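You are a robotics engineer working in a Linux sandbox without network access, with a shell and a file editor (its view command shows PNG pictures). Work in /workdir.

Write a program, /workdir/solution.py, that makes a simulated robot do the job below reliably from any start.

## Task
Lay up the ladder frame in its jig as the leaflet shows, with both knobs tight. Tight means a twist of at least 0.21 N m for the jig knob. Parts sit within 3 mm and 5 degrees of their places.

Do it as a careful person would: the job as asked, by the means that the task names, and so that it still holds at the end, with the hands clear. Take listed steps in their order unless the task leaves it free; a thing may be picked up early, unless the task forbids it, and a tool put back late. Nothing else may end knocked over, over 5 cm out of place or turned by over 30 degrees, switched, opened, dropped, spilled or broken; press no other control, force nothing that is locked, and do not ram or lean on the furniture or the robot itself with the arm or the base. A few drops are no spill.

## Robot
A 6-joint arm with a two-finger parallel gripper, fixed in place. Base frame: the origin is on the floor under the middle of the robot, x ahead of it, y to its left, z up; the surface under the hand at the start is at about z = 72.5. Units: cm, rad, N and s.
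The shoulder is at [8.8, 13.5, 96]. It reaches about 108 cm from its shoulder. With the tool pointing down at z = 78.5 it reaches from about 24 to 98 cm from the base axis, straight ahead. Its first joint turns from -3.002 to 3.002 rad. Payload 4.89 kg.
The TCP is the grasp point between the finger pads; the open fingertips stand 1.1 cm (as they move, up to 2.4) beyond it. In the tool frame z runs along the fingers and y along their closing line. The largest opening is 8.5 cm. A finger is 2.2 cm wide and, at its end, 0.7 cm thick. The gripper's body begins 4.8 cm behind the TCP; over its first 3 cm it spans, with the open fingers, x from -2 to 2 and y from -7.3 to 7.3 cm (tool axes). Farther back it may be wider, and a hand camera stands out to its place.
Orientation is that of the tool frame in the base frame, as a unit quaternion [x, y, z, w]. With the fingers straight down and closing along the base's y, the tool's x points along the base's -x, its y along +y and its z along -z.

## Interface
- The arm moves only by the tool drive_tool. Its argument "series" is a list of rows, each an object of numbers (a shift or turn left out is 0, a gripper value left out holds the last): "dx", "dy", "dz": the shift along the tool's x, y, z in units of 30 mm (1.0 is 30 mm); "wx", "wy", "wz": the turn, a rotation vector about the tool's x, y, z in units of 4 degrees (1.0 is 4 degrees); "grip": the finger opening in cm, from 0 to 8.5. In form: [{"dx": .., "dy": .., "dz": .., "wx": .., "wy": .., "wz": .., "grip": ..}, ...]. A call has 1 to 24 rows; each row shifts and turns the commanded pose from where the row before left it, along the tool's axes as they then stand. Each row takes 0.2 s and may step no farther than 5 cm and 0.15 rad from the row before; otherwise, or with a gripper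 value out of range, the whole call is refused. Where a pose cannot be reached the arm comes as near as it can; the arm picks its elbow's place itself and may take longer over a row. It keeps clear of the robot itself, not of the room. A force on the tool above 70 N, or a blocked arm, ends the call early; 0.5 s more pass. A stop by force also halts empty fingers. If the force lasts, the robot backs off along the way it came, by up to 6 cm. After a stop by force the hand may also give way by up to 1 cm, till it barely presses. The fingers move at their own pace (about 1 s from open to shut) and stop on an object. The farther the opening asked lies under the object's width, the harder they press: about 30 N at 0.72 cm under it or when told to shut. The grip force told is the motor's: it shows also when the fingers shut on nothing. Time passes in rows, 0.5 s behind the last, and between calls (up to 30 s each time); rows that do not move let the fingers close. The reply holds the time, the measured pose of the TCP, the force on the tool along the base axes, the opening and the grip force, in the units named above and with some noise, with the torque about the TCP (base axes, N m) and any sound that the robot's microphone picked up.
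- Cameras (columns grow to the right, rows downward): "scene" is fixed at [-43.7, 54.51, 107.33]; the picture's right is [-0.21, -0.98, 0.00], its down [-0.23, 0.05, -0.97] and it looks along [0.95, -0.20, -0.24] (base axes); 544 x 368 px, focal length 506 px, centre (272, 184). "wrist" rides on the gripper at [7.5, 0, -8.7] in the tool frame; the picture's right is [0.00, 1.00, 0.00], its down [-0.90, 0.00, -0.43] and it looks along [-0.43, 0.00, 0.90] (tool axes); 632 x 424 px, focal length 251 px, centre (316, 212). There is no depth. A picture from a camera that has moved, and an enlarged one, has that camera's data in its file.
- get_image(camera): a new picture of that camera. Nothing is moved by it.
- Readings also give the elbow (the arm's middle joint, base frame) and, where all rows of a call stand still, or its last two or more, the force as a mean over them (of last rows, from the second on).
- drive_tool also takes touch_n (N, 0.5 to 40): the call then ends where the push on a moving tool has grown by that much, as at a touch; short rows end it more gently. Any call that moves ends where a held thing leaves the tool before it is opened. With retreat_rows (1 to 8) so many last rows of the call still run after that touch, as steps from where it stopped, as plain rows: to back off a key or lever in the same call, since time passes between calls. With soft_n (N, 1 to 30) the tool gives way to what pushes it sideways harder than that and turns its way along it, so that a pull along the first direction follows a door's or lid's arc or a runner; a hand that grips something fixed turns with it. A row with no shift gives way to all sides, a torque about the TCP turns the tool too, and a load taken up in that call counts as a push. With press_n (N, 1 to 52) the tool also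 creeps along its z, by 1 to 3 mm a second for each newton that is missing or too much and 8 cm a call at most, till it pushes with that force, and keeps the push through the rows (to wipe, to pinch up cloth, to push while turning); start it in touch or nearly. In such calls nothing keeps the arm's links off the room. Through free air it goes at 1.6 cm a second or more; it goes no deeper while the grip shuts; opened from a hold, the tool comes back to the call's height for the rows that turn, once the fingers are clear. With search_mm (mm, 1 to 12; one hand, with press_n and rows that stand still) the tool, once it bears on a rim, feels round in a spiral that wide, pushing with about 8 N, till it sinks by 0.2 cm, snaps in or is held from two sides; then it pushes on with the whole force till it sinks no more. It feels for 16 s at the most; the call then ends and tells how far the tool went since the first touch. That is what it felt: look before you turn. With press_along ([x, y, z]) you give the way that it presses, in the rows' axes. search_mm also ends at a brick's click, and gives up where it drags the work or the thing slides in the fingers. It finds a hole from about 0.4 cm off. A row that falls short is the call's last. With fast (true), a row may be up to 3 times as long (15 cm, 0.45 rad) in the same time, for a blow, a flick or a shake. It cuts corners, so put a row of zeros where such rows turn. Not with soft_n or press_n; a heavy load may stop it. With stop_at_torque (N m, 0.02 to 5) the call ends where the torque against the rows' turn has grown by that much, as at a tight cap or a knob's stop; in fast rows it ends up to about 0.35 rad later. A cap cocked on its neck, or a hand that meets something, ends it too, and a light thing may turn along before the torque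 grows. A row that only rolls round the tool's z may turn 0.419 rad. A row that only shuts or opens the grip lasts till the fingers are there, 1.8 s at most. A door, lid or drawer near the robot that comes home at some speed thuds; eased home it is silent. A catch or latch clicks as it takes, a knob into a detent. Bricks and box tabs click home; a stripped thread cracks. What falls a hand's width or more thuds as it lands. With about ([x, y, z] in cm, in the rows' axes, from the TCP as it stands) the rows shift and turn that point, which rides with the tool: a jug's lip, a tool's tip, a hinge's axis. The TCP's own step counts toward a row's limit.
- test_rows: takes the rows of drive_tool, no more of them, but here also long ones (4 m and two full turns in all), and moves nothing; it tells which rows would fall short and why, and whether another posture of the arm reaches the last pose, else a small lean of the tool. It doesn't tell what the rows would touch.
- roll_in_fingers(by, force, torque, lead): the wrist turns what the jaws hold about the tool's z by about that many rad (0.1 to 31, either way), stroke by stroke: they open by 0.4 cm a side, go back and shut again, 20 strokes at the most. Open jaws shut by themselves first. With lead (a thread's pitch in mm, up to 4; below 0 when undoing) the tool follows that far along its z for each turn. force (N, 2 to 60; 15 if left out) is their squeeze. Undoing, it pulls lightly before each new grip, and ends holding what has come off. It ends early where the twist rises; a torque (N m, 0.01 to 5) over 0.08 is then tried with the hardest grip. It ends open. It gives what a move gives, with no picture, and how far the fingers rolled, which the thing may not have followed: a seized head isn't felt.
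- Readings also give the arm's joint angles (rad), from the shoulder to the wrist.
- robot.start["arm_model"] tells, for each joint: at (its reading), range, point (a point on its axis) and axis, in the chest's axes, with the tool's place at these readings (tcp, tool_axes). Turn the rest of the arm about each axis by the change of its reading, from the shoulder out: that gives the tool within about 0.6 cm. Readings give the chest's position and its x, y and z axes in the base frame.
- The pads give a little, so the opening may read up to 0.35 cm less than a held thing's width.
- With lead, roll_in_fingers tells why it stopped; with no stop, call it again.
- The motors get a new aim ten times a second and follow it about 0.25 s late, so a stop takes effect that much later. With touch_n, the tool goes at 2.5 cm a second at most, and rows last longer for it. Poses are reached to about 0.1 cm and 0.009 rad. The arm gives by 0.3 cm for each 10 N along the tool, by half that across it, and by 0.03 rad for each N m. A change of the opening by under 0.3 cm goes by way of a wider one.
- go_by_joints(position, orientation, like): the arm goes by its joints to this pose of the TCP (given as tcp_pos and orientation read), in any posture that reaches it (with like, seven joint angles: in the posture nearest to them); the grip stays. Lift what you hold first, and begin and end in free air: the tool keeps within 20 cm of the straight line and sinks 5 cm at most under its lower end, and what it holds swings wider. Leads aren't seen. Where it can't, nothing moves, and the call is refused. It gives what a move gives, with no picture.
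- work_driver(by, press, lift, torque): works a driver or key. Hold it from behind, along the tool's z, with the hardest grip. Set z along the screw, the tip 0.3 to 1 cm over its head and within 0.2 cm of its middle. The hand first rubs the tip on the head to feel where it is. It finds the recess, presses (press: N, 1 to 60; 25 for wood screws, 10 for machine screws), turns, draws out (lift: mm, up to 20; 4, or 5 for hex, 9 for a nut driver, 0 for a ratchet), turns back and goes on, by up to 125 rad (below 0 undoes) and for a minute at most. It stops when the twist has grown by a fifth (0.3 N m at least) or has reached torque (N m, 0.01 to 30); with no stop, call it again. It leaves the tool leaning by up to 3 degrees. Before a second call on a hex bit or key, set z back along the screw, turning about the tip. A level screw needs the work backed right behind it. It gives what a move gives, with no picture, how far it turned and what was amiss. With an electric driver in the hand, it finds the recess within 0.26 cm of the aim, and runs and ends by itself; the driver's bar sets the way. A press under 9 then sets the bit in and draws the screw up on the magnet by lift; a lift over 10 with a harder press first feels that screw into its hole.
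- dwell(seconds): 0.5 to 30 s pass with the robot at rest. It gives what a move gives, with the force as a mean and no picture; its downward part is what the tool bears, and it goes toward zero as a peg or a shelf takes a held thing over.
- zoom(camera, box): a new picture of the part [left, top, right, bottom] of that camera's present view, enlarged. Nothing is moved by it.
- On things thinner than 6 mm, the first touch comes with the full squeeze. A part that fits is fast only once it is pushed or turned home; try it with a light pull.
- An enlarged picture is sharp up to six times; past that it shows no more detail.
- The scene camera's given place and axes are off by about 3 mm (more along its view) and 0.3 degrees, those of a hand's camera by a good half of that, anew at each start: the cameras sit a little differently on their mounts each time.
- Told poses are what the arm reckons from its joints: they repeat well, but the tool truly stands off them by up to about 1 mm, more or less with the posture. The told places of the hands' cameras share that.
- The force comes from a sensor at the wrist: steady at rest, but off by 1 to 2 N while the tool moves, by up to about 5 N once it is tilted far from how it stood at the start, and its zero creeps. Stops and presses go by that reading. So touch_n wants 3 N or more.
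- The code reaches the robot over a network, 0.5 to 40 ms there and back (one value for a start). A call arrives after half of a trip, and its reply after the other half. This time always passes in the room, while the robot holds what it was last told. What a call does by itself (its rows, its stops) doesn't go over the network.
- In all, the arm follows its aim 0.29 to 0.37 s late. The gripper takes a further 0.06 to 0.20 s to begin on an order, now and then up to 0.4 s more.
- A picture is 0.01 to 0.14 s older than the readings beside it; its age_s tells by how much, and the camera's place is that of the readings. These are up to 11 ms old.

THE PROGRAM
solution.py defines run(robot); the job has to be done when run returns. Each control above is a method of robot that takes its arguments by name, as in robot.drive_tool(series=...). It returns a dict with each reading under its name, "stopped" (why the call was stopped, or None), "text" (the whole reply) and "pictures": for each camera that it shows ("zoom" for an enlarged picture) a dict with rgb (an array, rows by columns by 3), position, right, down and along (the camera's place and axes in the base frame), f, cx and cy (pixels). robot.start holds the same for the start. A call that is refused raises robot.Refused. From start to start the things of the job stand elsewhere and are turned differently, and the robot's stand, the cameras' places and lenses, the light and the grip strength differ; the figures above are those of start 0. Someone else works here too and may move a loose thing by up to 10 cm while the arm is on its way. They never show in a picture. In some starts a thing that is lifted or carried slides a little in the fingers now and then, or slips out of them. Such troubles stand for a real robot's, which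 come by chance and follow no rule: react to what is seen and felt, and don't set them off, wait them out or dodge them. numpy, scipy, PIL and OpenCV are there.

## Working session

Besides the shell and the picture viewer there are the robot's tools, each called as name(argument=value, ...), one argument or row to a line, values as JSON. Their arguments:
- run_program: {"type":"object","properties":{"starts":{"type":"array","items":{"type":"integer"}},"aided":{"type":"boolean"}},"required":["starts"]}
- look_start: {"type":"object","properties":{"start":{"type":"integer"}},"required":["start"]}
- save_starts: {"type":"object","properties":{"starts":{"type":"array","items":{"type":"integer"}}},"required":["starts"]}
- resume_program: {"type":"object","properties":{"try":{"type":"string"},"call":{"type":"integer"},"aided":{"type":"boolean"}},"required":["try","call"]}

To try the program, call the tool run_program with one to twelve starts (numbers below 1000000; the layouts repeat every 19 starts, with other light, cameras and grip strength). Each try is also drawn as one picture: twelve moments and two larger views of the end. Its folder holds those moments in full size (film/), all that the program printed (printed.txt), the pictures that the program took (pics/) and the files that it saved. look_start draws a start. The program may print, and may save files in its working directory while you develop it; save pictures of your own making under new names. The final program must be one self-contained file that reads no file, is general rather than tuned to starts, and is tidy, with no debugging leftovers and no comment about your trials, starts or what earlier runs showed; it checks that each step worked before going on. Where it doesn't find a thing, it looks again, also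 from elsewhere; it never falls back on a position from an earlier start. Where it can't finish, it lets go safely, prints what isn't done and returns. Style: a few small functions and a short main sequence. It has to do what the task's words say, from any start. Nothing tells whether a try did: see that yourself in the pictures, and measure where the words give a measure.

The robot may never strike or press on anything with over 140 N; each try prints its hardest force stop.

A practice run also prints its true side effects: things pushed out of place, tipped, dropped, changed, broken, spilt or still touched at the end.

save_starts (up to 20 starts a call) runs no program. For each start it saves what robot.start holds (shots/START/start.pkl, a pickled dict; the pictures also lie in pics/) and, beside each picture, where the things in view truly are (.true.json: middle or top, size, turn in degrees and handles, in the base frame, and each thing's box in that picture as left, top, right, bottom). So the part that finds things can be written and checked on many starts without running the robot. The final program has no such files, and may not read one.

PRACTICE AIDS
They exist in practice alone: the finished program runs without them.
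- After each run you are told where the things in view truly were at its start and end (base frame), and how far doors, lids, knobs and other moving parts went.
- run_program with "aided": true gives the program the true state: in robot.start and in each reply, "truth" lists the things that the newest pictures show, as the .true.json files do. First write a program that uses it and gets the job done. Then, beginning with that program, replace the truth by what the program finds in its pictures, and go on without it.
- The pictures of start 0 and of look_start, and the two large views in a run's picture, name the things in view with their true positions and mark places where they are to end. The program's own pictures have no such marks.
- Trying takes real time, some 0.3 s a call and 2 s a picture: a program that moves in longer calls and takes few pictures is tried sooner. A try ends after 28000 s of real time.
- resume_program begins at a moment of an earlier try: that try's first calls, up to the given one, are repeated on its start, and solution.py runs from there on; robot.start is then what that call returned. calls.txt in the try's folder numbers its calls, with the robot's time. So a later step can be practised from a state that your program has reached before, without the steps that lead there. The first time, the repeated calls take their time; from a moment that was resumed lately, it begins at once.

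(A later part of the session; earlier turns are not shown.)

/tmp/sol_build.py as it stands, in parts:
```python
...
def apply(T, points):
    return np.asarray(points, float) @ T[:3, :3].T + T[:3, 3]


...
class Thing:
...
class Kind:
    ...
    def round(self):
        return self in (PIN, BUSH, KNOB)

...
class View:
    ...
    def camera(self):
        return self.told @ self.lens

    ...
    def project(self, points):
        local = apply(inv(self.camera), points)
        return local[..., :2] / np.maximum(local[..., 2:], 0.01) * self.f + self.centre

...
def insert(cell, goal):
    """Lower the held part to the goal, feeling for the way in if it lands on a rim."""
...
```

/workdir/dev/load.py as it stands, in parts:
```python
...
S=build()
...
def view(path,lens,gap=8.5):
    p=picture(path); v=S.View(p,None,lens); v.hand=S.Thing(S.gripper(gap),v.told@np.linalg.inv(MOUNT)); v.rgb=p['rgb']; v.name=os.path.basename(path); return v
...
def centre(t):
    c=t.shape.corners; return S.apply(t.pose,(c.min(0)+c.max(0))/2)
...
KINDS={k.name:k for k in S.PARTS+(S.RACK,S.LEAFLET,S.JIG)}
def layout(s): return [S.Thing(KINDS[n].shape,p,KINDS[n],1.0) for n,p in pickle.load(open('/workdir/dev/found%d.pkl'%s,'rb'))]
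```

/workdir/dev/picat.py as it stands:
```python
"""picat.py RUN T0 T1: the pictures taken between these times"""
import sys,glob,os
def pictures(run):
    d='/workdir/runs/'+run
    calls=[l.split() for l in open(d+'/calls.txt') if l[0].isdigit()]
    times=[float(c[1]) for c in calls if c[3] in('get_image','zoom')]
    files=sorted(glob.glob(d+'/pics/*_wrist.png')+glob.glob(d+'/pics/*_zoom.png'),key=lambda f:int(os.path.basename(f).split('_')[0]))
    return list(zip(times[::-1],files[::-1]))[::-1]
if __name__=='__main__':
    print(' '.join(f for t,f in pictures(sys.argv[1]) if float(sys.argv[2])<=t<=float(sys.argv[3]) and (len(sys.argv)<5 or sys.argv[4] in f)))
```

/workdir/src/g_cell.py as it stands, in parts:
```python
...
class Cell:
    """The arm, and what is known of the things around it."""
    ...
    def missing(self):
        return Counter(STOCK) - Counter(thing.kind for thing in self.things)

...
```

```bash
cd /workdir; for s in 1 2; do echo "== $s"; grep -v "host\|in hand" runs/016_start$s/log.txt | cut -c1-170 | head -90; done
```

```text
== 1
  46 missing [] [47.65 40.6  76.04 -0.    0.   -0.79] [-0.18  0.02 -0.31  0.    0.   -0.  ]
  80 seen pin 0.74 [-0.01  0.02 -0.    0.   -0.   -0.  ] grasp 0.04 2.0 [ 37.72 -18.48   2.48   0.86  -3.02   0.  ]
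  88 grip 1.99 43.8 [-0.05 -0.    0.04  0.    0.    0.01] [0.2, 0.1, -0.3] [0.0, 0.04, 0.01]
  94 DROPPED pin [  1.04 -11.78   4.45  -0.     0.     0.79]
  94 TROUBLE dropped on purpose 4.49 [37.07 35.63 84.83] 
 103 match pin 0.46 [  3.85 -29.71  -1.41  -0.47   1.52   0.47]
 116   close 0.15 [  3.97 -29.43  -2.13   0.04   1.02   0.82] [-0.74  0.39  0.55]
 116 match pin 0.41 [  0.3  -11.05   1.     0.03   1.57  -0.03]
 126   close 0.42 [  0.3  -11.03   1.06   0.03   1.57  -0.03] [-1. -0.  0.]
 126 match pin 0.4 [ -3.92 -32.79  -1.81   0.     0.    -0.01]
 137   close 0.23 [ -3.91 -32.77  -1.78   0.     0.    -0.01] [-0. -0.  1.]
 137 match pin 0.4 [  4.91 -25.25   5.49   0.     0.    -0.  ]
 148   close 0 [  4.91 -25.25   5.49   0.     0.    -0.  ] [-0. -0.  1.]
 148 match pin 0.4 [  6.05 -30.97   0.39  -1.21   1.21   1.21]
 158   close 0 [  6.05 -30.97   0.39  -1.21   1.21   1.21] [-1.  0. -0.]
 189 match pin 0.43 [ -2.03 -11.05   1.     0.03   1.57  -0.03]
 210   close 0.38 [ -2.07 -11.07   1.2    0.02   1.57  -0.02] [-1. -0.  0.]
 210 match pin 0.41 [17.83 22.98  3.1  -0.   -0.    0.02]
 221   close 0 [17.83 22.98  3.1  -0.   -0.    0.02] [ 0. -0.  1.]
 221 match pin 0.4 [-2.36 25.47  2.3   0.36  1.54 -0.36]
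 232   close 0.41 [-2.48 25.42  2.65  0.75  2.05  0.18] [-0.72  0.4  -0.57]
 232 match pin 0.39 [24.44 25.49  7.3  -0.02 -3.14  0.  ]
 243   close 0 [24.44 25.49  7.3  -0.02 -3.14  0.  ] [-0. -0. -1.]
 243 match pin 0.38 [15.13 25.81  2.3   1.51  0.99 -1.51]
 254   close 0.41 [14.97 26.34  2.24  1.55  1.57 -1.45] [-0.89 -0.33 -0.31]
 260 seen pin 0.83 [ 0.04  0.05  0.    0.   -0.    0.01] grasp 0.07 2.0 [ 16.28 -17.39   3.68   1.94  -2.47   0.  ]
 268 grip 1.95 43.9 [ 0.04  0.05  0.05 -0.01 -0.    0.  ] [0.1, -0.3, -0.3] [0.04, 0.01, 0.02]
 278 down [-0.01 -0.   -0.02] [-0.2, 0.1, -0.2] [0.03, 0.0, 0.02]
 284 PLACED pin 0.86 0.09 [-0.01 -0.01  0.02  0.   -0.    0.  ]
 289 seen pin 0.72 [ 0.02  0.03  0.    0.   -0.    0.01] grasp 0.04 2.0 [43.9   5.52  2.48  1.15 -2.92  0.  ]
 296 grip 1.95 43.8 [-0.04  0.06  0.06 -0.   -0.01 -0.  ] [0.4, 0.3, -0.1] [0.0, 0.0, 0.01]
 302 DROPPED pin [ 5.57  8.34  4.27  0.   -0.    0.54]
 302 TROUBLE dropped on purpose 4.49 [54.23 46.16 85.  ] 
 313 match pin 0.83 [8.18 7.97 1.81 0.   0.   0.03]
 313   TRUTH [-0.04 -0.05 -0.05] tilt 0 mine 0.0
 313 match pin 0.54 [ 8.36  7.96  5.51  0.    0.   -0.  ]
 328   close 0.22 [ 8.17  7.97  6.01  0.    0.   -0.01] [-0. -0.  1.]
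 328 match pin 0.47 [18.44 24.21 -1.37  0.35  1.54 -0.35]
 338   close 0.34 [18.51 24.18 -1.41  0.55  1.31  0.04] [-0.9   0.4   0.15]
 338 match pin 0.47 [ 4.51 23.09  4.73 -2.17  0.11  2.17]
 349   close 0 [ 4.51 23.09  4.73 -2.17  0.11  2.17] [-1.  0. -0.]
 349 match pin 0.44 [ 4.73 23.96  2.33 -2.18  0.08  2.18]
 360   close 0.28 [ 4.57 24.32  1.96  2.26 -0.64 -1.82] [-0.89  0.39 -0.24]
 360 match pin 0.43 [18.5  24.58  7.33 -0.01 -3.14 -0.  ]
 371   close 0 [18.5  24.58  7.33 -0.01 -3.14 -0.  ] [-0.  0. -1.]
 402 match pin 0.46 [-2.2  25.15  2.3   0.19  1.56 -0.19]
 423   close 0.38 [-1.96 25.23  2.66  0.6   2.15  0.1 ] [-0.74  0.28 -0.61]
 423 match pin 0.41 [ 0.23 26.75  4.7   1.25  1.18 -1.25]
 434   close 0.36 [ 0.2  27.15  4.27  1.1   1.17 -1.31] [-0.99 -0.06  0.11]
 434 match pin 0.41 [18.01 23.67  4.3  -0.   -0.    0.01]
 445   close 0 [18.01 23.67  4.3  -0.   -0.    0.01] [ 0. -0.  1.]
 445 match pin 0.4 [17.94 21.88  5.5  -0.   -0.    0.04]
 456   close 0 [17.94 21.88  5.5  -0.   -0.    0.04] [ 0. -0.  1.]
 456 match pin 0.39 [17.9  25.47  4.3   0.   -0.    0.03]
 466   close 0.35 [17.78 27.41  4.14  0.86  0.42 -0.05] [-0.38  0.73  0.57]
 472 seen pin 0.67 [-0.03  0.    0.   -0.    0.   -0.  ] grasp 0.05 2.0 [ 8.18  7.96  6.1  -1.94  2.47  0.  ]
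 479 grip 1.99 43.7 [-0.01  0.04  0.06 -0.   -0.   -0.  ] [0.0, 0.3, -0.4] [-0.05, -0.03, 0.02]
 489 down [-0.01  0.02 -0.02] [-0.8, -0.8, 3.6] [-0.03, 0.04, 0.03]
 495 PLACED pin 0.74 0.14 [ 0.01 -0.02  0.04 -0.   -0.    0.  ]
 499 seen pin 0.81 [-0.02  0.02  0.    0.   -0.   -0.01] grasp 0.04 2.0 [ 18.22 -21.51   2.48   1.18  -2.91   0.  ]
 507 grip 1.95 43.7 [ 0.07  0.   -0.09  0.    0.   -0.  ] [0.4, -0.3, -0.6] [-0.02, 0.05, 0.02]
 512 DROPPED pin [11.2  -9.55  3.5   0.   -0.    0.26]
 512 TROUBLE dropped on purpose 4.49 [48.82 25.91 83.81] 
 520 match pin 0.53 [  7.22 -13.82  -2.6   -2.2    0.05   2.2 ]
 532   close 0.64 [  7.23 -13.81  -2.55  -2.2    0.05   2.2 ] [-1. -0.  0.]
 532   TRUTH [-0.12 -0.01 -0.  ] tilt 90 mine 90.0
 532 match pin 0.41 [ 13.02 -30.46   1.79   0.     0.     0.  ]
 543   close 0 [ 13.02 -30.46   1.79   0.     0.     0.  ] [0. 0. 1.]
 543 match pin 0.37 [ 10.92 -32.32  -0.01   0.01  -3.14  -0.  ]
 554   close 0.21 [ 10.93 -32.39  -0.19  -0.02  -3.14  -0.  ] [ 0.  0. -1.]
 554 match pin 0.35 [ 12.94 -27.49   1.79   0.     0.     0.01]
 564   close 0 [ 12.94 -27.49   1.79   0.     0.     0.01] [-0. -0.  1.]
 564 match pin 0.34 [38.25 -6.35  1.    2.2   0.04 -2.2 ]
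 575   close 0.23 [37.31 -6.69  0.42  1.13 -0.45 -2.56] [-0.66  0.4   0.64]
 607 match pin 0.45 [ -6.57 -26.96   0.    -0.01   3.14  -0.  ]
 628   close 0.24 [ -6.5  -26.85   0.12  -0.01   3.14  -0.  ] [-0. -0. -1.]
 628 match pin 0.42 [ 0.34 26.54  4.7   1.33  1.12 -1.33]
 639   close 0 [ 0.34 26.54  4.7   1.33  1.12 -1.33] [-1.  0.  0.]
 639 match pin 0.41 [-3.23 24.35  1.2  -0.   -0.    0.01]
 650   close 0.33 [-2.18 25.58  1.76  0.6  -0.41 -0.05] [0.36 0.56 0.75]
 650 match pin 0.41 [15.34 25.82  2.3   1.52  0.97 -1.52]
 661   close 0.4 [15.05 26.34  2.31  1.62  1.63 -1.45] [-0.85 -0.37 -0.37]
 661 match pin 0.37 [ 0.48 25.23  5.5  -0.    0.   -0.02]
 671   close 0 [ 0.48 25.23  5.5  -0.    0.   -0.02] [ 0. -0.  1.]
 698 seen pin 0.65 [ 0.   -0.    0.01 -0.   -0.    0.  ] grasp 2.97 5.4 [  6.31 -14.17  -1.29  -2.17   2.27   0.  ]
 706 grip 5.38 42.3 [-0.04  0.   -0.01  0.   -0.   -0.  ] [0.3, -0.2, -0.6] [0.02, 0.03, 0.02]
 718 parked [48.    6.   -2.59 -1.76  0.73  1.76] [-0.06 -0.02  0.07] [0.1, -0.1, 1.8]
 728 seen pin 0.61 [ 0.04  0.15 -0.06 -0.    0.    0.  ] grasp 1.26 2.0 [46.11  7.89 -0.74  0.98  2.38 -0.3 ]
 735 grip 1.99 43.8 [ 0.   -0.   -0.01  0.    0.    0.  ] [-0.3, -0.5, 0.1] [0.05, 0.05, 0.0]
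 747 down [0.05 0.02 0.03] [-1.1, 0.3, 0.3] [-0.04, 0.07, 0.03]
== 2
  45 missing [] [54.77 40.69 76.04 -0.    0.   -0.79] [-0.02 -0.07 -0.07  0.   -0.    0.  ]
  79 seen pin 0.85 [ 0.03  0.06 -0.    0.   -0.   -0.01] grasp 0.05 2.0 [ 26.9  -18.9    2.48   1.16  -2.92   0.  ]
  86 grip 2.01 26.9 [ 0.01 -0.07  0.07  0.    0.    0.  ] [-0.1, 0.0, 0.2] [-0.02, 0.01, 0.03]
  92 DROPPED pin [ -1.66 -11.89   4.48  -0.    -0.     0.38]
  92 TROUBLE dropped on purpose 4.47 [42.62 37.69 84.8 ]  | heard: thud
 101 match pin 0.5 [ 4.3  18.83  3.53  0.2   1.56 -0.2 ]
 114   close 0 [ 4.3  18.83  3.53  0.2   1.56 -0.2 ] [-1.  0.  0.]
 114 match pin 0.48 [ 5.76 20.85  1.03  0.02  1.57 -0.02]
 125   close 0 [ 5.76 20.85  1.03  0.02  1.57 -0.02] [-1. -0. -0.]
 125 match pin 0.36 [  1.33 -11.04   1.     0.03   1.57  -0.03]
 136   close 0.37 [  1.29 -11.06   1.08   0.02   1.57  -0.02] [-1. -0. -0.]
 136 match pin 0.3 [ 4.33 19.43  0.03 -0.   -3.14 -0.  ]
 147   close 0.16 [ 3.75 20.46 -0.6   0.09  2.44 -1.21] [-0.39 -0.75 -0.54]
 147 match pin 0.29 [ 13.08 -12.48   6.1   -0.    -3.14  -0.  ]
 158   close 0 [ 13.08 -12.48   6.1   -0.    -3.14  -0.  ] [-0. -0. -1.]
 188 match pin 0.55 [-20.28  27.96   3.5    0.04   1.57  -0.04]
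 211   close 0 [-20.28  27.96   3.5    0.04   1.57  -0.04] [-1. -0.  0.]
 211 match pin 0.48 [ 1.19 27.28  3.   -0.01 -3.14  0.  ]
 222   close 0 [ 1.19 27.28  3.   -0.01 -3.14  0.  ] [-0. -0. -1.]
 222 match pin 0.45 [-2.19 27.56  0.7  -0.   -0.    0.01]
 233   close 0 [-2.19 27.56  0.7  -0.   -0.    0.01] [ 0. -0.  1.]
 233 match pin 0.44 [-25.29  25.97   2.3   -1.13   1.26   1.13]
 244   close 0 [-25.29  25.97   2.3   -1.13   1.26   1.13] [-1. -0. -0.]
 244 match pin 0.44 [ 5.57 29.91 -0.1  -0.01  1.57  0.01]
 256   close 0 [ 5.57 29.91 -0.1  -0.01  1.57  0.01] [-1. -0.  0.]
 263 seen pin 0.83 [-0.02  0.05  0.   -0.    0.   -0.03] grasp 0.05 2.0 [46.93 -5.7   2.48  1.15 -2.92  0.  ]
 270 grip 1.95 27.0 [ 0.04  0.03  0.   -0.   -0.    0.  ] [0.2, 0.4, 0.5] [-0.06, 0.05, 0.03]
 284 down [0.02 0.02 0.04] [-0.3, 0.4, 0.1] [-0.09, -0.03, 0.06]
 289 PLACED pin 0.88 0.26 [ 0.01  0.06  0.04  0.    0.   -0.  ]
 293 seen pin 0.83 [ 0.02  0.04  0.   -0.    0.   -0.01] grasp 0.09 2.0 [ 20.81 -12.99   2.48   1.17  -2.91   0.  ]
 301 grip 2.01 27.4 [ 0.1   0.03 -0.06 -0.   -0.   -0.  ] [0.2, -0.4, -0.1] [0.06, 0.01, 0.04]
 306 DROPPED pin [-3.21  3.91  5.67  0.   -0.    0.58]
 306 TROUBLE dropped on purpose 4.47 [54.49 50.55 84.84] 
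 316 match pin 0.49 [-23.92  26.86  -1.77   0.     0.    -0.  ]
 331   close 0.5 [-23.64  27.03  -1.84   0.1   -0.11  -0.03] [0.1  0.1  0.99]
 331   TRUTH [ 2.06 23.22 -2.04] tilt 90 mine 8.46
 331 match pin 0.46 [-3.05 28.14  4.73  1.33  1.13 -1.33]
 342   close 0 [-3.05 28.14  4.73  1.33  1.13 -1.33] [-1. -0.  0.]
 342 match pin 0.45 [-2.27 29.81  2.33  1.33  1.12 -1.33]
 353   close 0 [-2.27 29.81  2.33  1.33  1.12 -1.33] [-1. -0.  0.]
 353 match pin 0.42 [-0.   36.2   1.24 -0.04 -3.14 -0.  ]
 357   close 0 [-0.   36.2   1.24 -0.04 -3.14 -0.  ] [-0.  0. -1.]
 357 match pin 0.42 [-0.11 29.73  3.03 -0.02 -3.14 -0.  ]
 368   close 0 [-0.11 29.73  3.03 -0.02 -3.14 -0.  ] [ 0.  0. -1.]
 399 forget pin 0.35
 399 match pin 0.71 [-9.5   8.54  1.   -0.55  1.5   0.55]
 399   TRUTH [-0.    0.07 -0.07] tilt 90 mine 90.03
 399 match pin 0.46 [-18.    30.31   3.5   -0.02   1.57   0.02]
 422   close 0 [-18.    30.31   3.5   -0.02   1.57   0.02] [-1. -0.  0.]
 422 match pin 0.46 [-20.54  31.14   3.1    0.     0.    -0.  ]
 433   close 0 [-20.54  31.14   3.1    0.     0.    -0.  ] [ 0. -0.  1.]
 433 match pin 0.4 [-23.37  33.78   2.3   -1.97   0.46   1.97]
 436   close 0 [-23.37  33.78   2.3   -1.97   0.46   1.97] [-1.  0. -0.]
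 436 match pin 0.4 [-22.64  27.03   3.5   -1.08   1.29   1.08]
 447   close 0 [-22.64  27.03   3.5   -1.08   1.29   1.08] [-1. -0. -0.]
 447 match pin 0.4 [-20.    32.14   2.3   -1.21   1.21   1.21]
 450   close 0 [-20.    32.14   2.3   -1.21   1.21   1.21] [-1. -0. -0.]
 459 seen pin 0.73 [-0.   -0.08 -0.08  0.    0.    0.  ] grasp 1.37 2.0 [-7.46 10.26  2.85  2.65  0.97 -0.82]
 466 grip 1.95 27.0 [-0.08  0.    0.01 -0.   -0.    0.01] [-1.5, 1.1, -1.0] [-0.1, -0.06, 0.09]
 480 down [ 0.    0.03 -0.09] [-2.3, 0.6, 2.1] [-0.03, 0.05, 0.05]
 486 PLACED pin 0.88 0.16 [-0.03  0.03  0.02  0.    0.    0.  ]
 490 seen pin 0.84 [ 0.02  0.03  0.   -0.   -0.    0.01] grasp 0.05 2.0 [22.1  -0.51  2.48  1.18 -2.91  0.  ]
 497 grip 2.01 26.8 [-0.07 -0.    0.09  0.    0.    0.  ] [-0.9, 0.5, 0.6] [-0.06, -0.11, 0.04]
 502 DROPPED pin [11.2  -9.55  4.53  0.   -0.    0.26]
 502 TROUBLE dropped on purpose 4.47 [55.87 26.   83.87] 
 510 match pin 0.68 [10.15 -8.44  1.    2.12  0.21 -2.12]
 524   close 0.77 [10.14 -8.43  1.09  2.12  0.21 -2.12] [-1. -0.  0.]
 524   TRUTH [-0.08  0.06  0.04] tilt 90 mine 90.0
 524 match pin 0.35 [  2.09 -11.06   1.    -0.04   1.57   0.04]
 534   close 0.4 [  2.1  -11.02   0.98   0.02   1.57  -0.02] [-1. -0.  0.]
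 534 match pin 0.32 [10.43 -9.46  3.5   2.08  0.28 -2.08]
 545   close 0.17 [10.03 -9.04  3.7   2.38  0.03 -1.1 ] [-0.72  0.44 -0.54]
 545 match pin 0.32 [-16.13  -8.21   1.     1.15   1.25  -1.15]
 556   close 0.29 [-16.21  -8.39   0.91   1.17   1.24  -1.17] [-1.  0. -0.]
 556 match pin 0.31 [ 11.62 -31.06  -2.62   1.22   1.2   -1.22]
 569   close 0.2 [ 11.63 -30.98  -2.38   1.23   1.2   -1.23] [-1.  0.  0.]
 601 match pin 0.5 [ 0.35 33.72  3.5  -1.25  1.18  1.25]
 618   close 0 [ 0.35 33.72  3.5  -1.25  1.18  1.25] [-1. -0. -0.]
 618 match pin 0.49 [-1.18 32.66  1.2  -0.   -0.    0.  ]
 629   close 0 [-1.18 32.66  1.2  -0.   -0.    0.  ] [ 0. -0.  1.]
 629 match pin 0.48 [ 1.29 35.39  1.    0.01  1.57 -0.01]
 632   close 0 [ 1.29 35.39  1.    0.01  1.57 -0.01] [-1. -0.  0.]
 632 match pin 0.48 [-1.62 38.43 -2.6   2.13  0.19 -2.13]
 632   close 0.5 [-1.63 38.15 -2.26  2.12  0.21 -2.12] [-1.  0.  0.]
 632   TRUTH [26.26 13.9  -3.26] tilt 0 mine 90.0
 644 seen pin 0.82 [ 0.   -0.03  0.01  0.   -0.    0.  ] grasp 1.22 2.0 [ 7.52 -8.95  2.94 -0.25  2.53  0.08]
 651 grip 1.95 26.6 [-0.06  0.03  0.08 -0.    0.   -0.  ] [0.3, -0.2, 1.4] [0.05, 0.12, 0.02]
 661 down [0.04 0.01 0.15] [-2.5, 0.8, -1.2] [-0.12, -0.05, 0.17]
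 667 PLACED pin 0.81 0.19 [-0.02 -0.04  0.04 -0.   -0.    0.  ]
 679 seen pin 0.23 [-0.   -0.49 -0.28  0.17 -0.   -0.  ] grasp 3.25 5.4 [-2.3  36.88 -0.87 -2.15  1.77  0.53]
```

View /workdir/runs/016_start1/film.png

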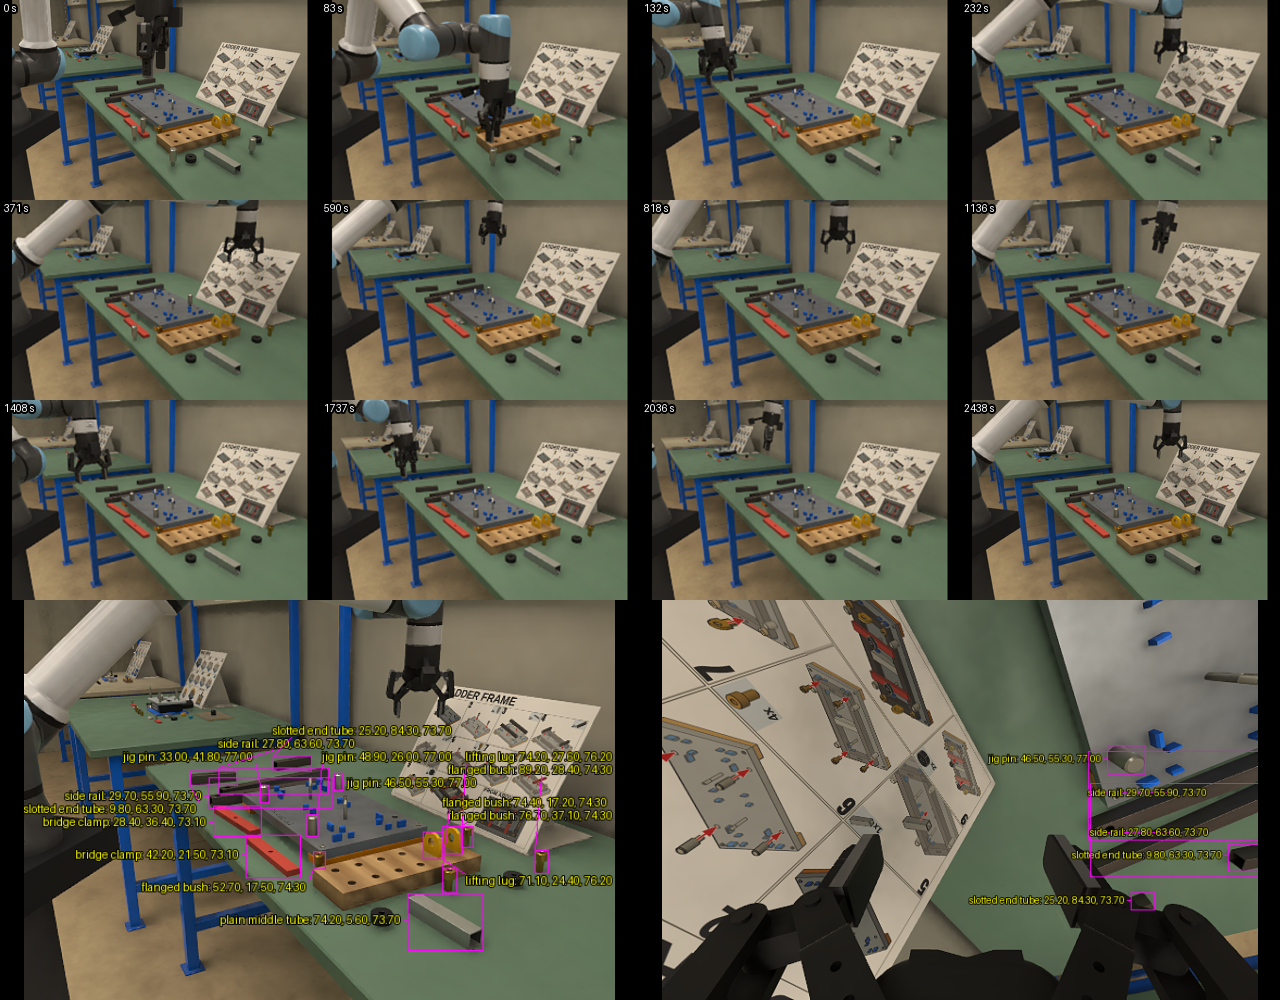

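```bash
cd /workdir && for s in 12 17; do echo "== $s"; grep -v "host\|in hand\|down\| grip " runs/016_start$s/log.txt | awk '/match/{m=$0; sc=$(NF-7); next} /close/{ if ($3+0>0.44) {print m; print}; next} {print}' | cut -c1-150 | head -75; done; echo; grep -v "host\|in hand\|down\| grip \|match\|close" runs/016_start1/log.txt | tail -n +24 | head -20 | cut -c1-150
```

```text
== 12
  45 match bush 0.66 [29.74 14.18 -0.   -0.   -0.   -0.01]
  82   close 0.84 [29.86 14.29 -0.53 -0.05 -0.01 -0.03] [ 0.01 -0.05  1.  ]
  82 missing [] [58.41 44.25 76.02  0.   -0.   -0.79] [-0.08  0.08 -0.1   0.    0.   -0.  ]
  88 seen pin 0.85 [ 0.05  0.01  0.   -0.    0.    0.  ] grasp 0.05 2.0 [ 23.62 -17.61   2.48   1.22  -2.89   0.  ]
 100 DROPPED pin [ -1.91 -11.69   4.46  -0.     0.     0.39]
 100 TROUBLE dropped on purpose 4.47 [46.24 41.37 84.81] 
 110 match pin 0.65 [  0.53 -14.61  -2.57   1.18   1.23  -1.18]
 122   close 0.7 [  0.58 -14.62  -2.55   1.18   1.23  -1.18] [-1. -0.  0.]
 129 seen pin 0.83 [ 0.04  0.04  0.   -0.    0.   -0.  ] grasp 0.05 2.0 [  2.99 -20.12   2.48   1.58  -2.71   0.  ]
 150 PLACED pin 0.86 0.24 [ 0.01  0.01  0.07  0.    0.   -0.  ]
 155 seen pin 0.74 [-0.    0.04  0.    0.    0.    0.01] grasp 0.32 2.0 [34.48 16.55  2.3  -1.43  2.49  0.22]
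 168 DROPPED pin [ 3.27 11.87  4.29 -0.01  0.    0.36]
 168 TROUBLE dropped on purpose 4.47 [65.   53.05 84.44] 
 176 match pin 0.59 [ 5.32 15.18 -2.58 -1.27  1.17  1.27]
 188   close 0.65 [ 5.31 15.15 -2.6  -1.26  1.18  1.26] [-1. -0. -0.]
 188   TRUTH [-0.02  0.17 -0.08] tilt 90 mine 90.0
 195 seen pin 0.85 [0.03 0.02 0.   0.   0.   0.01] grasp 0.15 2.0 [ 11.1  -13.1    2.88   1.51  -2.75   0.  ]
 217 PLACED pin 0.7 0.27 [ 0.01 -0.01  0.08  0.    0.   -0.  ]
 247 seen pin 0.77 [-0.    0.04 -0.04  0.    0.    0.  ] grasp 1.66 2.0 [  0.61 -15.29  -0.7   -1.92   1.85   0.59]
 267 parked [48.    6.   -1.79 -0.    0.    0.  ] [0.11 0.01 0.05] [1.1, -3.0, 2.8]
 276 seen pin 0.79 [-0.06 -0.15  0.   -0.   -0.   -0.02] grasp 0.17 2.0 [47.74  5.74  2.23 -1.15  2.77  0.09]
 289 DROPPED pin [15.54 -7.71  5.43 -0.   -0.   -2.65]
 289 TROUBLE dropped on purpose 4.47 [59.16 29.46 84.34] 
 299 match pin 0.6 [20.55 -2.64 -2.58  1.    1.33 -1.01]
 313   close 0.69 [20.59 -2.65 -2.54  1.    1.33 -1.  ] [-1. -0.  0.]
 313   TRUTH [ 0.05  0.02 -0.01] tilt 90 mine 90.0
 347 seen pin 0.73 [ 0.   -0.14  0.02  0.04 -0.    0.  ] grasp 2.34 2.0 [ 5.2  16.85 -0.95  2.29 -2.15 -0.  ]
 365 parked [42.    6.   -2.59 -1.76  0.73  1.76] [-0.01 -0.06 -0.08] [0.1, -0.1, 1.9]
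 396 seen pin 0.63 [-0.03 -0.1  -0.12  0.   -0.    0.  ] grasp 2.38 2.0 [40.8   7.2  -0.94  2.9  -1.2  -0.  ]
 410 parked [42.    6.   -2.59 -0.79 -1.37 -0.41] [-0.01  0.01  0.02] [0.0, 0.3, 0.4]
 441 seen pin 0.64 [ 0.01  0.01  0.06 -0.    0.    0.  ] grasp 2.38 2.0 [40.8   7.2  -0.94  2.9  -1.2  -0.  ]
 454 parked [42.    6.   -2.59 -1.67  1.28  2.08] [ 0.03 -0.    0.06] [-0.6, 0.7, 3.2]
 481 seen pin 0.64 [ 0.03  0.03 -0.05 -0.01  0.01  0.  ] grasp 2.38 2.0 [40.8   7.2  -0.94  2.9  -1.2  -0.  ]
 495 parked [42.    6.   -2.59 -1.11 -1.11  0.  ] [-0.01  0.01 -0.04] [-0.1, 0.5, 1.7]
 524 seen pin 0.67 [-0.02 -0.01 -0.02 -0.    0.   -0.  ] grasp 2.38 2.0 [40.8   7.2  -0.94  2.9  -1.2  -0.  ]
 532 TROUBLE the fingers did not get the pin 3.4 [92.4  20.39 75.2 ] 
 654 match pin 0.45 [38.78 10.87 -2.6  -1.41  1.06  1.41]
 666   close 0.66 [38.26 10.62 -2.5  -1.31  1.37  1.75] [-0.92  0.4   0.  ]
 666   TRUTH [ 0.03 -0.    0.04] tilt 90 mine 89.77
 702 seen pin 0.59 [ 0.   -0.24 -0.01  0.02 -0.   -0.  ] grasp 3.69 5.4 [20.84 -3.51 -1.28  0.17 -3.14  0.  ]
 720 parked [ 48.   -12.    -2.59   1.01   1.32  -1.01] [0.05 0.07 0.16] [0.2, 0.4, 0.9]
 743 seen pin 0.65 [-0.05 -0.18 -0.11  0.02 -0.    0.  ] grasp 1.24 2.0 [ 48.69 -14.58  -0.74  -2.14   1.64   0.66]
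 768 PLACED pin 0.82 0.2 [-0.05 -0.    0.03  0.    0.   -0.  ]
 794 seen pin 0.68 [-0.01 -0.01 -0.05 -0.    0.    0.  ] grasp 2.63 2.0 [37.65 12.25 -0.71 -2.51  1.73  0.19]
 808 parked [42.    6.   -2.41 -1.16  1.51  1.76] [ 0.1   0.03 -0.13] [-0.2, 0.6, 0.6]
 833 seen pin 0.65 [ 0.21  0.21  0.23 -0.    0.   -0.  ] grasp 2.35 2.0 [41.56  7.64 -0.76  2.49 -1.91 -0.  ]
 847 parked [42.    6.   -2.59 -1.11 -1.11  0.  ] [ 0.02 -0.01  0.16] [0.8, 0.8, 0.4]
 865 seen pin 0.66 [ 0.18  0.1   0.07 -0.    0.01 -0.  ] grasp 2.38 2.0 [40.8   7.2  -0.94  2.9  -1.2  -0.  ]
 879 parked [42.    6.   -2.59  1.28 -1.67 -2.08] [ 0.04 -0.    0.04] [0.0, 0.5, 2.8]
 896 seen pin 0.69 [ 0.06  0.02  0.05  0.   -0.   -0.  ] grasp 2.38 2.0 [40.8   7.2  -0.94  2.9  -1.2  -0.  ]
 910 parked [42.    6.   -2.59 -1.37 -0.79  0.41] [-0.    0.05 -0.02] [-0.3, 0.3, 3.6]
 925 seen pin 0.65 [-0.01 -0.   -0.02  0.   -0.    0.  ] grasp 2.38 2.0 [40.8   7.2  -0.94  2.9  -1.2  -0.  ]
 939 parked [42.    6.   -2.59  0.73 -1.76 -1.76] [-0.02 -0.01 -0.05] [-0.2, 0.7, 2.5]
 954 seen pin 0.64 [-0.03  0.01  0.08  0.    0.   -0.  ] grasp 2.38 2.0 [40.8   7.2  -0.94  2.9  -1.2  -0.  ]
 968 parked [42.    6.   -2.59 -1.58 -0.42  0.82] [ 0.07  0.04 -0.05] [-0.4, 0.6, 2.4]
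 984 seen pin 0.65 [-0.08  0.05  0.03  0.    0.01 -0.  ] grasp 2.38 2.0 [40.8   7.2  -0.94  2.9  -1.2  -0.  ]
 998 parked [42.    6.   -2.59  0.23 -1.75 -1.4 ] [0.01 0.02 0.09] [0.5, -0.2, 1.2]
1015 seen pin 0.64 [ 0.   -0.    0.03  0.    0.   -0.  ] grasp 2.38 2.0 [40.8   7.2  -0.94  2.9  -1.2  -0.  ]
1028 parked [42.    6.   -2.59 -1.71 -0.    1.21] [0.02 0.03 0.08] [0.1, 0.0, 1.2]
1045 seen pin 0.68 [ 0.   -0.01 -0.03 -0.   -0.   -0.  ] grasp 2.38 2.0 [40.8   7.2  -0.94  2.9  -1.2  -0.  ]
1059 parked [42.    6.   -2.59 -0.22 -1.65 -1.01] [0.03 0.05 0.08] [0.3, 0.1, 1.3]
1075 seen pin 0.66 [ 0.01 -0.04  0.06 -0.   -0.   -0.  ] grasp 2.38 2.0 [40.8   7.2  -0.94  2.9  -1.2  -0.  ]
1088 parked [42.    6.   -2.59 -1.77  0.47  1.58] [-0.03  0.01  0.06] [0.3, 0.8, 0.9]
1104 seen pin 0.65 [-0.   -0.03  0.03  0.    0.    0.  ] grasp 2.38 2.0 [40.8   7.2  -0.94  2.9  -1.2  -0.  ]
1118 parked [42.    6.   -2.59 -0.61 -1.48 -0.61] [-0.    0.01 -0.06] [0.6, 0.9, 2.3]
1134 seen pin 0.67 [-0.01 -0.03  0.04 -0.    0.   -0.  ] grasp 2.38 2.0 [40.8   7.2  -0.94  2.9  -1.2  -0.  ]
1147 parked [42.    6.   -2.59 -1.73  1.    1.93] [ 0.03 -0.02 -0.07] [0.5, 0.0, 1.2]
== 17
  45 match bush 0.6 [22.48 12.38 -0.    0.    0.    0.01]
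  82   close 0.83 [22.62 12.48 -0.49 -0.03 -0.08 -0.03] [ 0.08 -0.03  1.  ]
  82 missing [] [58.3  37.13 76.06  0.   -0.   -0.78] [-0.13 -0.01  0.2  -0.    0.    0.  ]
  88 seen pin 0.79 [-0.02  0.01  0.    0.    0.    0.01] grasp 0.06 2.0 [  5.8  -14.7    2.48   1.92  -2.49   0.  ]
  99 DROPPED pin [ -4.82 -11.46   4.42  -0.     0.     0.  ]
  99 TROUBLE dropped on purpose 4.49 [44.57 36.3  84.62] 
 121 match pin 0.52 [ -7.01 -14.11  -1.39   1.05   1.3   -1.05]
 132   close 0.62 [ -6.92 -14.09  -1.35   1.03   1.31  -1.03] [-1.  0.  0.]
 132   TRUTH [-0.12 -0.01 -0.01] tilt 89 mine 90.0
 139 seen pin 0.73 [ 0.02  0.06  0.   -0.   -0.    0.  ] grasp 0.04 2.0 [48.04 -8.92  2.48  0.87 -3.02  0.  ]
 165 PLACED pin 0.84 0.14 [0.01 0.03 0.03 0.   0.   0.  ]
 170 seen pin 0.63 [-0.01  0.05 -0.    0.   -0.    0.03] grasp 0.32 2.0 [42.02 13.68  2.3  -1.09  2.64  0.16]
 183 DROPPED pin [ 3.38 10.74  4.39 -0.01  0.    0.38]
 183 TROUBLE dropped on purpose 4.49 [64.33 45.43 84.67] 
 279 match pin 0.56 [ 3.06 11.25  1.   -2.14  0.17  2.14]
 301   close 0.63 [ 3.04 11.25  1.13 -2.14  0.17  2.14] [-1. -0. -0.]
 301   TRUTH [-0.03  0.07  0.1 ] tilt 90 mine 90.03
 312 seen pin 0.76 [ 0.   -0.04  0.01 -0.01 -0.   -0.  ] grasp 1.31 2.0 [ 0.4  11.67  2.98  0.2   2.54 -0.06]
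 334 PLACED pin 0.89 0.33 [-0.06 -0.07 -0.05 -0.   -0.    0.  ]
 338 seen pin 0.78 [ 0.02  0.05  0.   -0.   -0.    0.01] grasp 0.16 2.0 [19.71  8.17  2.88  1.21 -2.9   0.  ]
 350 DROPPED pin [11.2  -9.55  5.41  0.   -0.    0.26]
 350 TROUBLE dropped on purpose 4.49 [59.46 22.56 84.23] 
 360 forget clamp 0.52
 360   TRUTH [ 0.01  0.02 -0.05] tilt 0 mine 0.0
 398 match pin 0.41 [  9.52 -20.05  -1.39  -1.32   1.13   1.32]
 409   close 0.45 [  9.47 -20.17  -1.63  -1.37   1.1    1.37] [-1.  0.  0.]
 409   TRUTH [ 0.33 -0.07  0.41] tilt 103 mine 90.0
 420 seen pin 0.75 [ 0.    0.01 -0.07 -0.   -0.    0.  ] grasp 1.21 2.0 [ -6.29 -16.68   0.5   -2.12   1.67   0.66]
 443 PLACED pin 0.8 0.34 [-0.06 -0.04  0.07 -0.    0.   -0.  ]
 453 seen pin 0.34 [ 0.   -0.1  -0.34 -0.03 -0.    0.  ] grasp 1.4 2.0 [  8.9  -17.55   0.21   1.65   2.05  -0.51]
 453 TROUBLE the pin is not where it was 4.49 [55.16 22.97 84.09] 
 465 match pin 0.44 [  9.6  -20.16  -1.39  -1.35   1.11   1.35]
 476   close 0.45 [  9.58 -20.18  -1.53  -1.35   1.11   1.35] [-1.  0. -0.]
 476   TRUTH [ 0.41 -0.16  0.51] tilt 103 mine 90.0
 490 seen pin 0.35 [ 0.   -0.03 -0.25 -0.05 -0.    0.  ] grasp 1.4 2.0 [  9.07 -17.55   0.32   1.67   2.03  -0.52]
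 490 TROUBLE the pin is not where it was 4.49 [55.31 22.8  84.17] 
 592 match pin 0.43 [  9.38 -20.13  -1.4   -1.39   1.08   1.39]
 614   close 0.54 [  9.32 -20.33  -1.81  -1.72   1.04   1.29] [-0.97 -0.09 -0.22]
 614   TRUTH [-0.04 -0.03  0.04] tilt 103 mine 102.83
 632 seen pin 0.69 [-0.01  0.01  0.02 -0.01 -0.   -0.  ] grasp 2.52 2.0 [  7.6  -17.64  -0.41   2.11  -1.51   1.24]
 646 DROPPED pin [11.2   9.55  3.5   0.   -0.    0.  ]
 646 TROUBLE dropped on purpose 4.49 [71.74 37.74 82.48] 
 658 match pin 0.51 [ 9.77 10.56  0.98 -2.02  0.38  2.02]
 672   close 0.63 [ 9.76 10.56  1.11 -2.02  0.38  2.02] [-1. -0.  0.]
 672   TRUTH [-0.09  0.03  0.08] tilt 90 mine 90.0
 684 seen pin 0.69 [ 0.   -0.04 -0.01 -0.   -0.    0.  ] grasp 1.36 2.0 [ 7.27 11.54  2.96  0.47  2.5  -0.15]
 709 PLACED pin 0.88 0.33 [ 0.04 -0.06 -0.06  0.    0.    0.  ]
 714 seen rail 0.86 [-0.03  0.   -0.   -0.   -0.   -0.  ] grasp 0.3 2.5 [-33.11   3.32   0.26   2.12  -2.32   0.  ]
 726 DROPPED rail [-21.32   4.74   5.99   0.    -0.     0.95]
 726 TROUBLE dropped on purpose 4.96 [50.3  52.59 85.88] 
 734   TRUTH [-0.04  0.02 -0.  ] tilt 0 mine 0.0
 746 seen rail 0.88 [ 0.03 -0.01 -0.   -0.   -0.   -0.  ] grasp 0.29 2.5 [-23.13  -4.06   0.26   2.23  -2.22   0.  ]
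 772 PLACED rail 0.9 0.36 [-0.01  0.03  0.1  -0.    0.01  0.01]
 776 seen rail 0.88 [ 0.03  0.   -0.   -0.   -0.   -0.  ] grasp 0.29 2.5 [-27.45   5.21   0.27   1.95  -2.46   0.  ]
 788 DROPPED rail [-16.93   0.44   6.43   0.     0.     0.82]
 788 TROUBLE dropped on purpose 4.96 [48.26 45.05 87.46] 
 798 match rail 0.58 [-19.67   1.31   1.26   1.57   0.13   0.13]
 812   close 0.84 [-20.75   1.26   1.     1.67  -0.01   0.29] [ 0.2   0.98 -0.09]
 812   TRUTH [ 0.1   0.17 -0.08] tilt 12 mine 95.2
 846 seen rail 0.84 [-0.08  0.01 -0.04  0.    0.   -0.  ] grasp 1.85 2.5 [-20.49  -0.14   2.87   0.29  -3.12  -0.14]
 862 parked [-33.    15.     0.91   2.15   1.65   0.6 ] [-0.01 -0.03 -0.16] [0.2, 1.8, 1.9]
 871 seen rail 0.22 [-0.07 -0.05  0.02 -0.    0.01  0.02] grasp 0.83 2.5 [-33.81  14.72   2.02  -1.61   2.02  -0.4 ]
 871 TROUBLE the rail is not where it was 4.49 [28.45 77.79 99.07] 
 874 TROUBLE no free way for the arm 8.47 [ 26.85  78.81 101.94] 
 876 TROUBLE no free way for the arm 8.47 [ 26.66  78.84 102.23] 
 877 TROUBLE no free way for the arm 8.47 [ 26.46  78.89 102.42] 
 879 TROUBLE no free way for the arm 8.47 [ 26.25  78.87 102.79] 
 881 TROUBLE no free way for the arm 8.47 [ 26.07  78.84 103.07] 
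 882 TROUBLE no free way for the arm 8.47 [ 25.87  78.87 103.33] 
 884 TROUBLE no free way for the arm 8.47 [ 25.69  78.84 103.57] 
 886 TROUBLE no free way for the arm 8.47 [ 25.47  78.97 103.9 ] 
 888 TROUBLE no free way for the arm 8.47 [ 25.29  78.93 104.12] 

1045 seen pin 0.45 [ 0.   -0.03  0.22  0.06 -0.    0.  ] grasp 1.72 2.0 [ -3.71 -11.21   2.93  -0.09   2.54   0.03]
1053 TROUBLE the fingers did not get the pin 3.39 [37.06 35.53 78.94] 
1212 TROUBLE no part for the next seat can be taken 8.5 [62.77 61.1  92.27] 
1368 TROUBLE no part for the next seat can be taken 8.5 [64.23 58.   97.03] 
1526 TROUBLE no part for the next seat can be taken 8.5 [65.85 58.66 97.03] 
1660 TROUBLE no part for the next seat can be taken 8.5 [15.3  38.31 93.28] 
1801 TROUBLE no part for the next seat can be taken 8.5 [62.19 61.01 90.95] 
1963 TROUBLE no part for the next seat can be taken 8.5 [83.01 41.96 95.24] 
2125 TROUBLE no part for the next seat can be taken 8.5 [77.37 45.85 92.03] 
2281 TROUBLE no part for the next seat can be taken 8.5 [30.49 17.16 88.02] 
2436 TROUBLE no part for the next seat can be taken 8.5 [64.15 58.94 90.77] 
```

```bash
cd /workdir && cat > dev/cases.py <<'E'
"""the searches of a run, for offline work"""
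import sys,pickle; sys.path.insert(0,'/workdir/dev')
from load import *
from picat import pictures
def name_of(t):
    n=t['name'].replace('slotted ','').replace('plain middle','cross')
    return next((k for k in KINDS if k in n and k!='jig'),None)
def cases(run,local=True):
    pics=[(t,f) for t,f in pictures(run)]
    for f in sorted(glob.glob('/workdir/runs/%s/search_*.pkl'%run)):
        (lens,rows),spot,n,truths=pickle.load(open(f,'rb')); t=float(f[-10:-4]); lens=np.array(lens)
        if local and n>3: continue
        files=[p for tt,p in pics if tt<=t+.06 and 'wrist' in p][-min(n,3 if n<=3 else 13):]
        cell=S.Cell.__new__(S.Cell); cell.things=[S.Thing(KINDS[k].shape,np.array(T),KINDS[k],1.0) for k,T,_ in rows]
        cell.seated=[x for x,r in zip(cell.things,rows) if r[2]]; cell.jig=cell.things[0]; cell.held=None; cell.spot=spot
        cell.arm=types.SimpleNamespace(lens=lens,reply={'time_s':t})
        tr={}
        for T in truths[-len(files):]:
            for x in (T['things'] if isinstance(T,dict) else T or []): tr[tuple(x['centre'])]=x
        new=[x for x in tr.values() if name_of(x) and not any(y.kind.name==name_of(x) and np.linalg.norm(centre(y)-x['centre'])<1 for y in cell.things)]
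        yield types.SimpleNamespace(run=run,t=t,cell=cell,files=files,lens=lens,new=new,later=[(tt,p) for tt,p in pics if tt>t+.06])
def crop(v,p,r=6,size=240):
    c=v.project(np.array(p,float)); h=int(r*v.f/np.linalg.norm(v.camera[:3,3]-p))
    return cv2.resize(cv2.getRectSubPix(v.rgb[:,:,::-1].copy(),(2*h,2*h),tuple(map(float,np.clip(c,0,v.size-1)))),(size,size),interpolation=cv2.INTER_CUBIC)
E
cat > /tmp/t25.py <<'E'
import sys; sys.path.insert(0,'/workdir/dev')
from cases import *
tiles=[]
for run in ('016_start1','016_start2','016_start12','016_start17'):
    for c in cases(run):
        print(run,c.t,[k.name for k in c.cell.missing()],[(x['name'],x['tilt'],S.apply(np.linalg.inv(c.cell.jig.pose),x['centre']).round(1)) for x in c.new])
        for x in c.new:
            if x['tilt']>40 and 'pin' in x['name'] and len(tiles)<30:
                for f in c.files[:2]:
                    im=crop(view(f,c.lens),x['centre']); cv2.putText(im,'%s %d'%(run[9:],c.t),(3,14),0,.5,(0,255,255),1); tiles.append(im)
while len(tiles)%6: tiles.append(tiles[0]*0)
cv2.imwrite('/tmp/m.png',np.vstack([np.hstack(tiles[i:i+6]) for i in range(0,len(tiles),6)]))
E
python /tmp/t25.py | awk 'NR<=60' | cut -c1-160
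```

```text
016_start1 102.9 ['pin'] [('jig pin', 90, array([  3.4,   6.1, -75. ]))]
016_start1 312.7 ['pin'] [('jig pin', 0, array([8.2, 8. , 2.8])), ('jig pin', 90, array([  3.4,   6.1, -75. ]))]
016_start1 520.4 ['pin'] [('jig pin', 90, array([  6.4, -13.7,  -2.6])), ('jig pin', 90, array([  3.4,   6.1, -75. ]))]
016_start1 762.5 ['pin'] [('jig pin', 90, array([  3.4,   6.1, -75. ]))]
016_start1 926.7 ['pin'] [('jig pin', 90, array([  3.4,   6.1, -75. ]))]
016_start1 1065.1 ['pin'] [('jig pin', 90, array([  3.4,   6.1, -75. ]))]
016_start1 1222.1 ['pin'] [('jig pin', 90, array([  3.4,   6.1, -75. ]))]
016_start1 1379.5 ['pin'] [('jig pin', 90, array([  3.4,   6.1, -75. ]))]
016_start1 1537.3 ['pin'] [('jig pin', 90, array([  3.4,   6.1, -75. ]))]
016_start1 1674.1 ['pin'] [('jig pin', 90, array([  3.4,   6.1, -75. ]))]
016_start1 1811.3 ['pin'] [('jig pin', 90, array([  3.4,   6.1, -75. ]))]
016_start1 1974.0 ['pin'] [('jig pin', 90, array([  3.4,   6.1, -75. ]))]
016_start1 2135.8 ['pin'] [('jig pin', 90, array([  3.4,   6.1, -75. ]))]
016_start1 2293.1 ['pin'] [('jig pin', 90, array([  3.4,   6.1, -75. ]))]
016_start2 101.1 ['pin'] [('jig pin', 90, array([ -0.2, -47.2, -70.5]))]
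016_start2 316.5 ['pin'] [('jig pin', 90, array([ -0.2, -47.2, -70.5])), ('jig pin', 90, array([-8.8,  9.1,  1.1]))]
016_start2 510.4 ['pin'] [('jig pin', 90, array([ -0.2, -47.2, -70.5])), ('jig pin', 90, array([ 9.4, -8.6,  1.1]))]
016_start2 689.5 ['pin'] [('jig pin', 90, array([ -0.2, -47.2, -70.5]))]
016_start2 715.4 ['pin'] [('jig pin', 90, array([ -0.2, -47.2, -70.5]))]
016_start2 829.6 ['pin'] [('jig pin', 90, array([ -0.2, -47.2, -70.5]))]
016_start2 875.6 ['pin'] [('jig pin', 90, array([ -0.2, -47.2, -70.5]))]
016_start2 896.7 ['pin'] [('jig pin', 90, array([ -0.2, -47.2, -70.5]))]
016_start2 938.1 ['pin'] [('jig pin', 90, array([ -0.2, -47.2, -70.5]))]
016_start2 1063.1 ['pin'] [('jig pin', 90, array([ -0.2, -47.2, -70.5]))]
016_start2 1101.5 ['pin'] [('jig pin', 90, array([ -0.2, -47.2, -70.5]))]
016_start2 1134.0 ['pin'] [('jig pin', 90, array([ -0.2, -47.2, -70.5]))]
016_start2 1159.9 ['pin'] [('jig pin', 90, array([ -0.2, -47.2, -70.5]))]
016_start2 1304.9 ['pin'] [('jig pin', 90, array([ -0.2, -47.2, -70.5]))]
016_start12 109.7 ['pin'] [('jig pin', 90, array([  0.6, -15.6,  -2.5]))]
016_start12 176.3 ['pin'] [('jig pin', 90, array([ 5.4, 15.9, -2.5]))]
016_start12 299.1 ['pin'] [('jig pin', 90, array([20.8, -3.6, -2.5]))]
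016_start12 545.6 ['pin'] [('jig pin', 90, array([37.9, 11.4, -2.5]))]
016_start17 108.3 ['pin'] [('jig pin', 89, array([ -6.6, -14.9,  -1.3]))]
016_start17 192.0 ['pin'] [('jig pin', 90, array([ 2.2, 11.4,  1. ]))]
016_start17 359.7 ['pin', 'clamp'] [('jig pin', 103, array([  9. , -19.5,  -2. ])), ('bridge clamp', 0, array([ 13.7, -21. ,  -2.9]))]
016_start17 464.9 ['pin'] [('jig pin', 103, array([  9. , -19.5,  -2. ]))]
016_start17 503.9 ['pin'] [('jig pin', 103, array([  9. , -19.5,  -2. ]))]
016_start17 657.9 ['pin'] [('jig pin', 90, array([ 9. , 10.9,  1. ]))]
016_start17 734.2 ['rail'] [('side rail', 0, array([-27.4,   5.2,  -2.3]))]
016_start17 797.5 ['rail'] [('side rail', 12, array([-20.5,  -0.2,   1. ]))]
```

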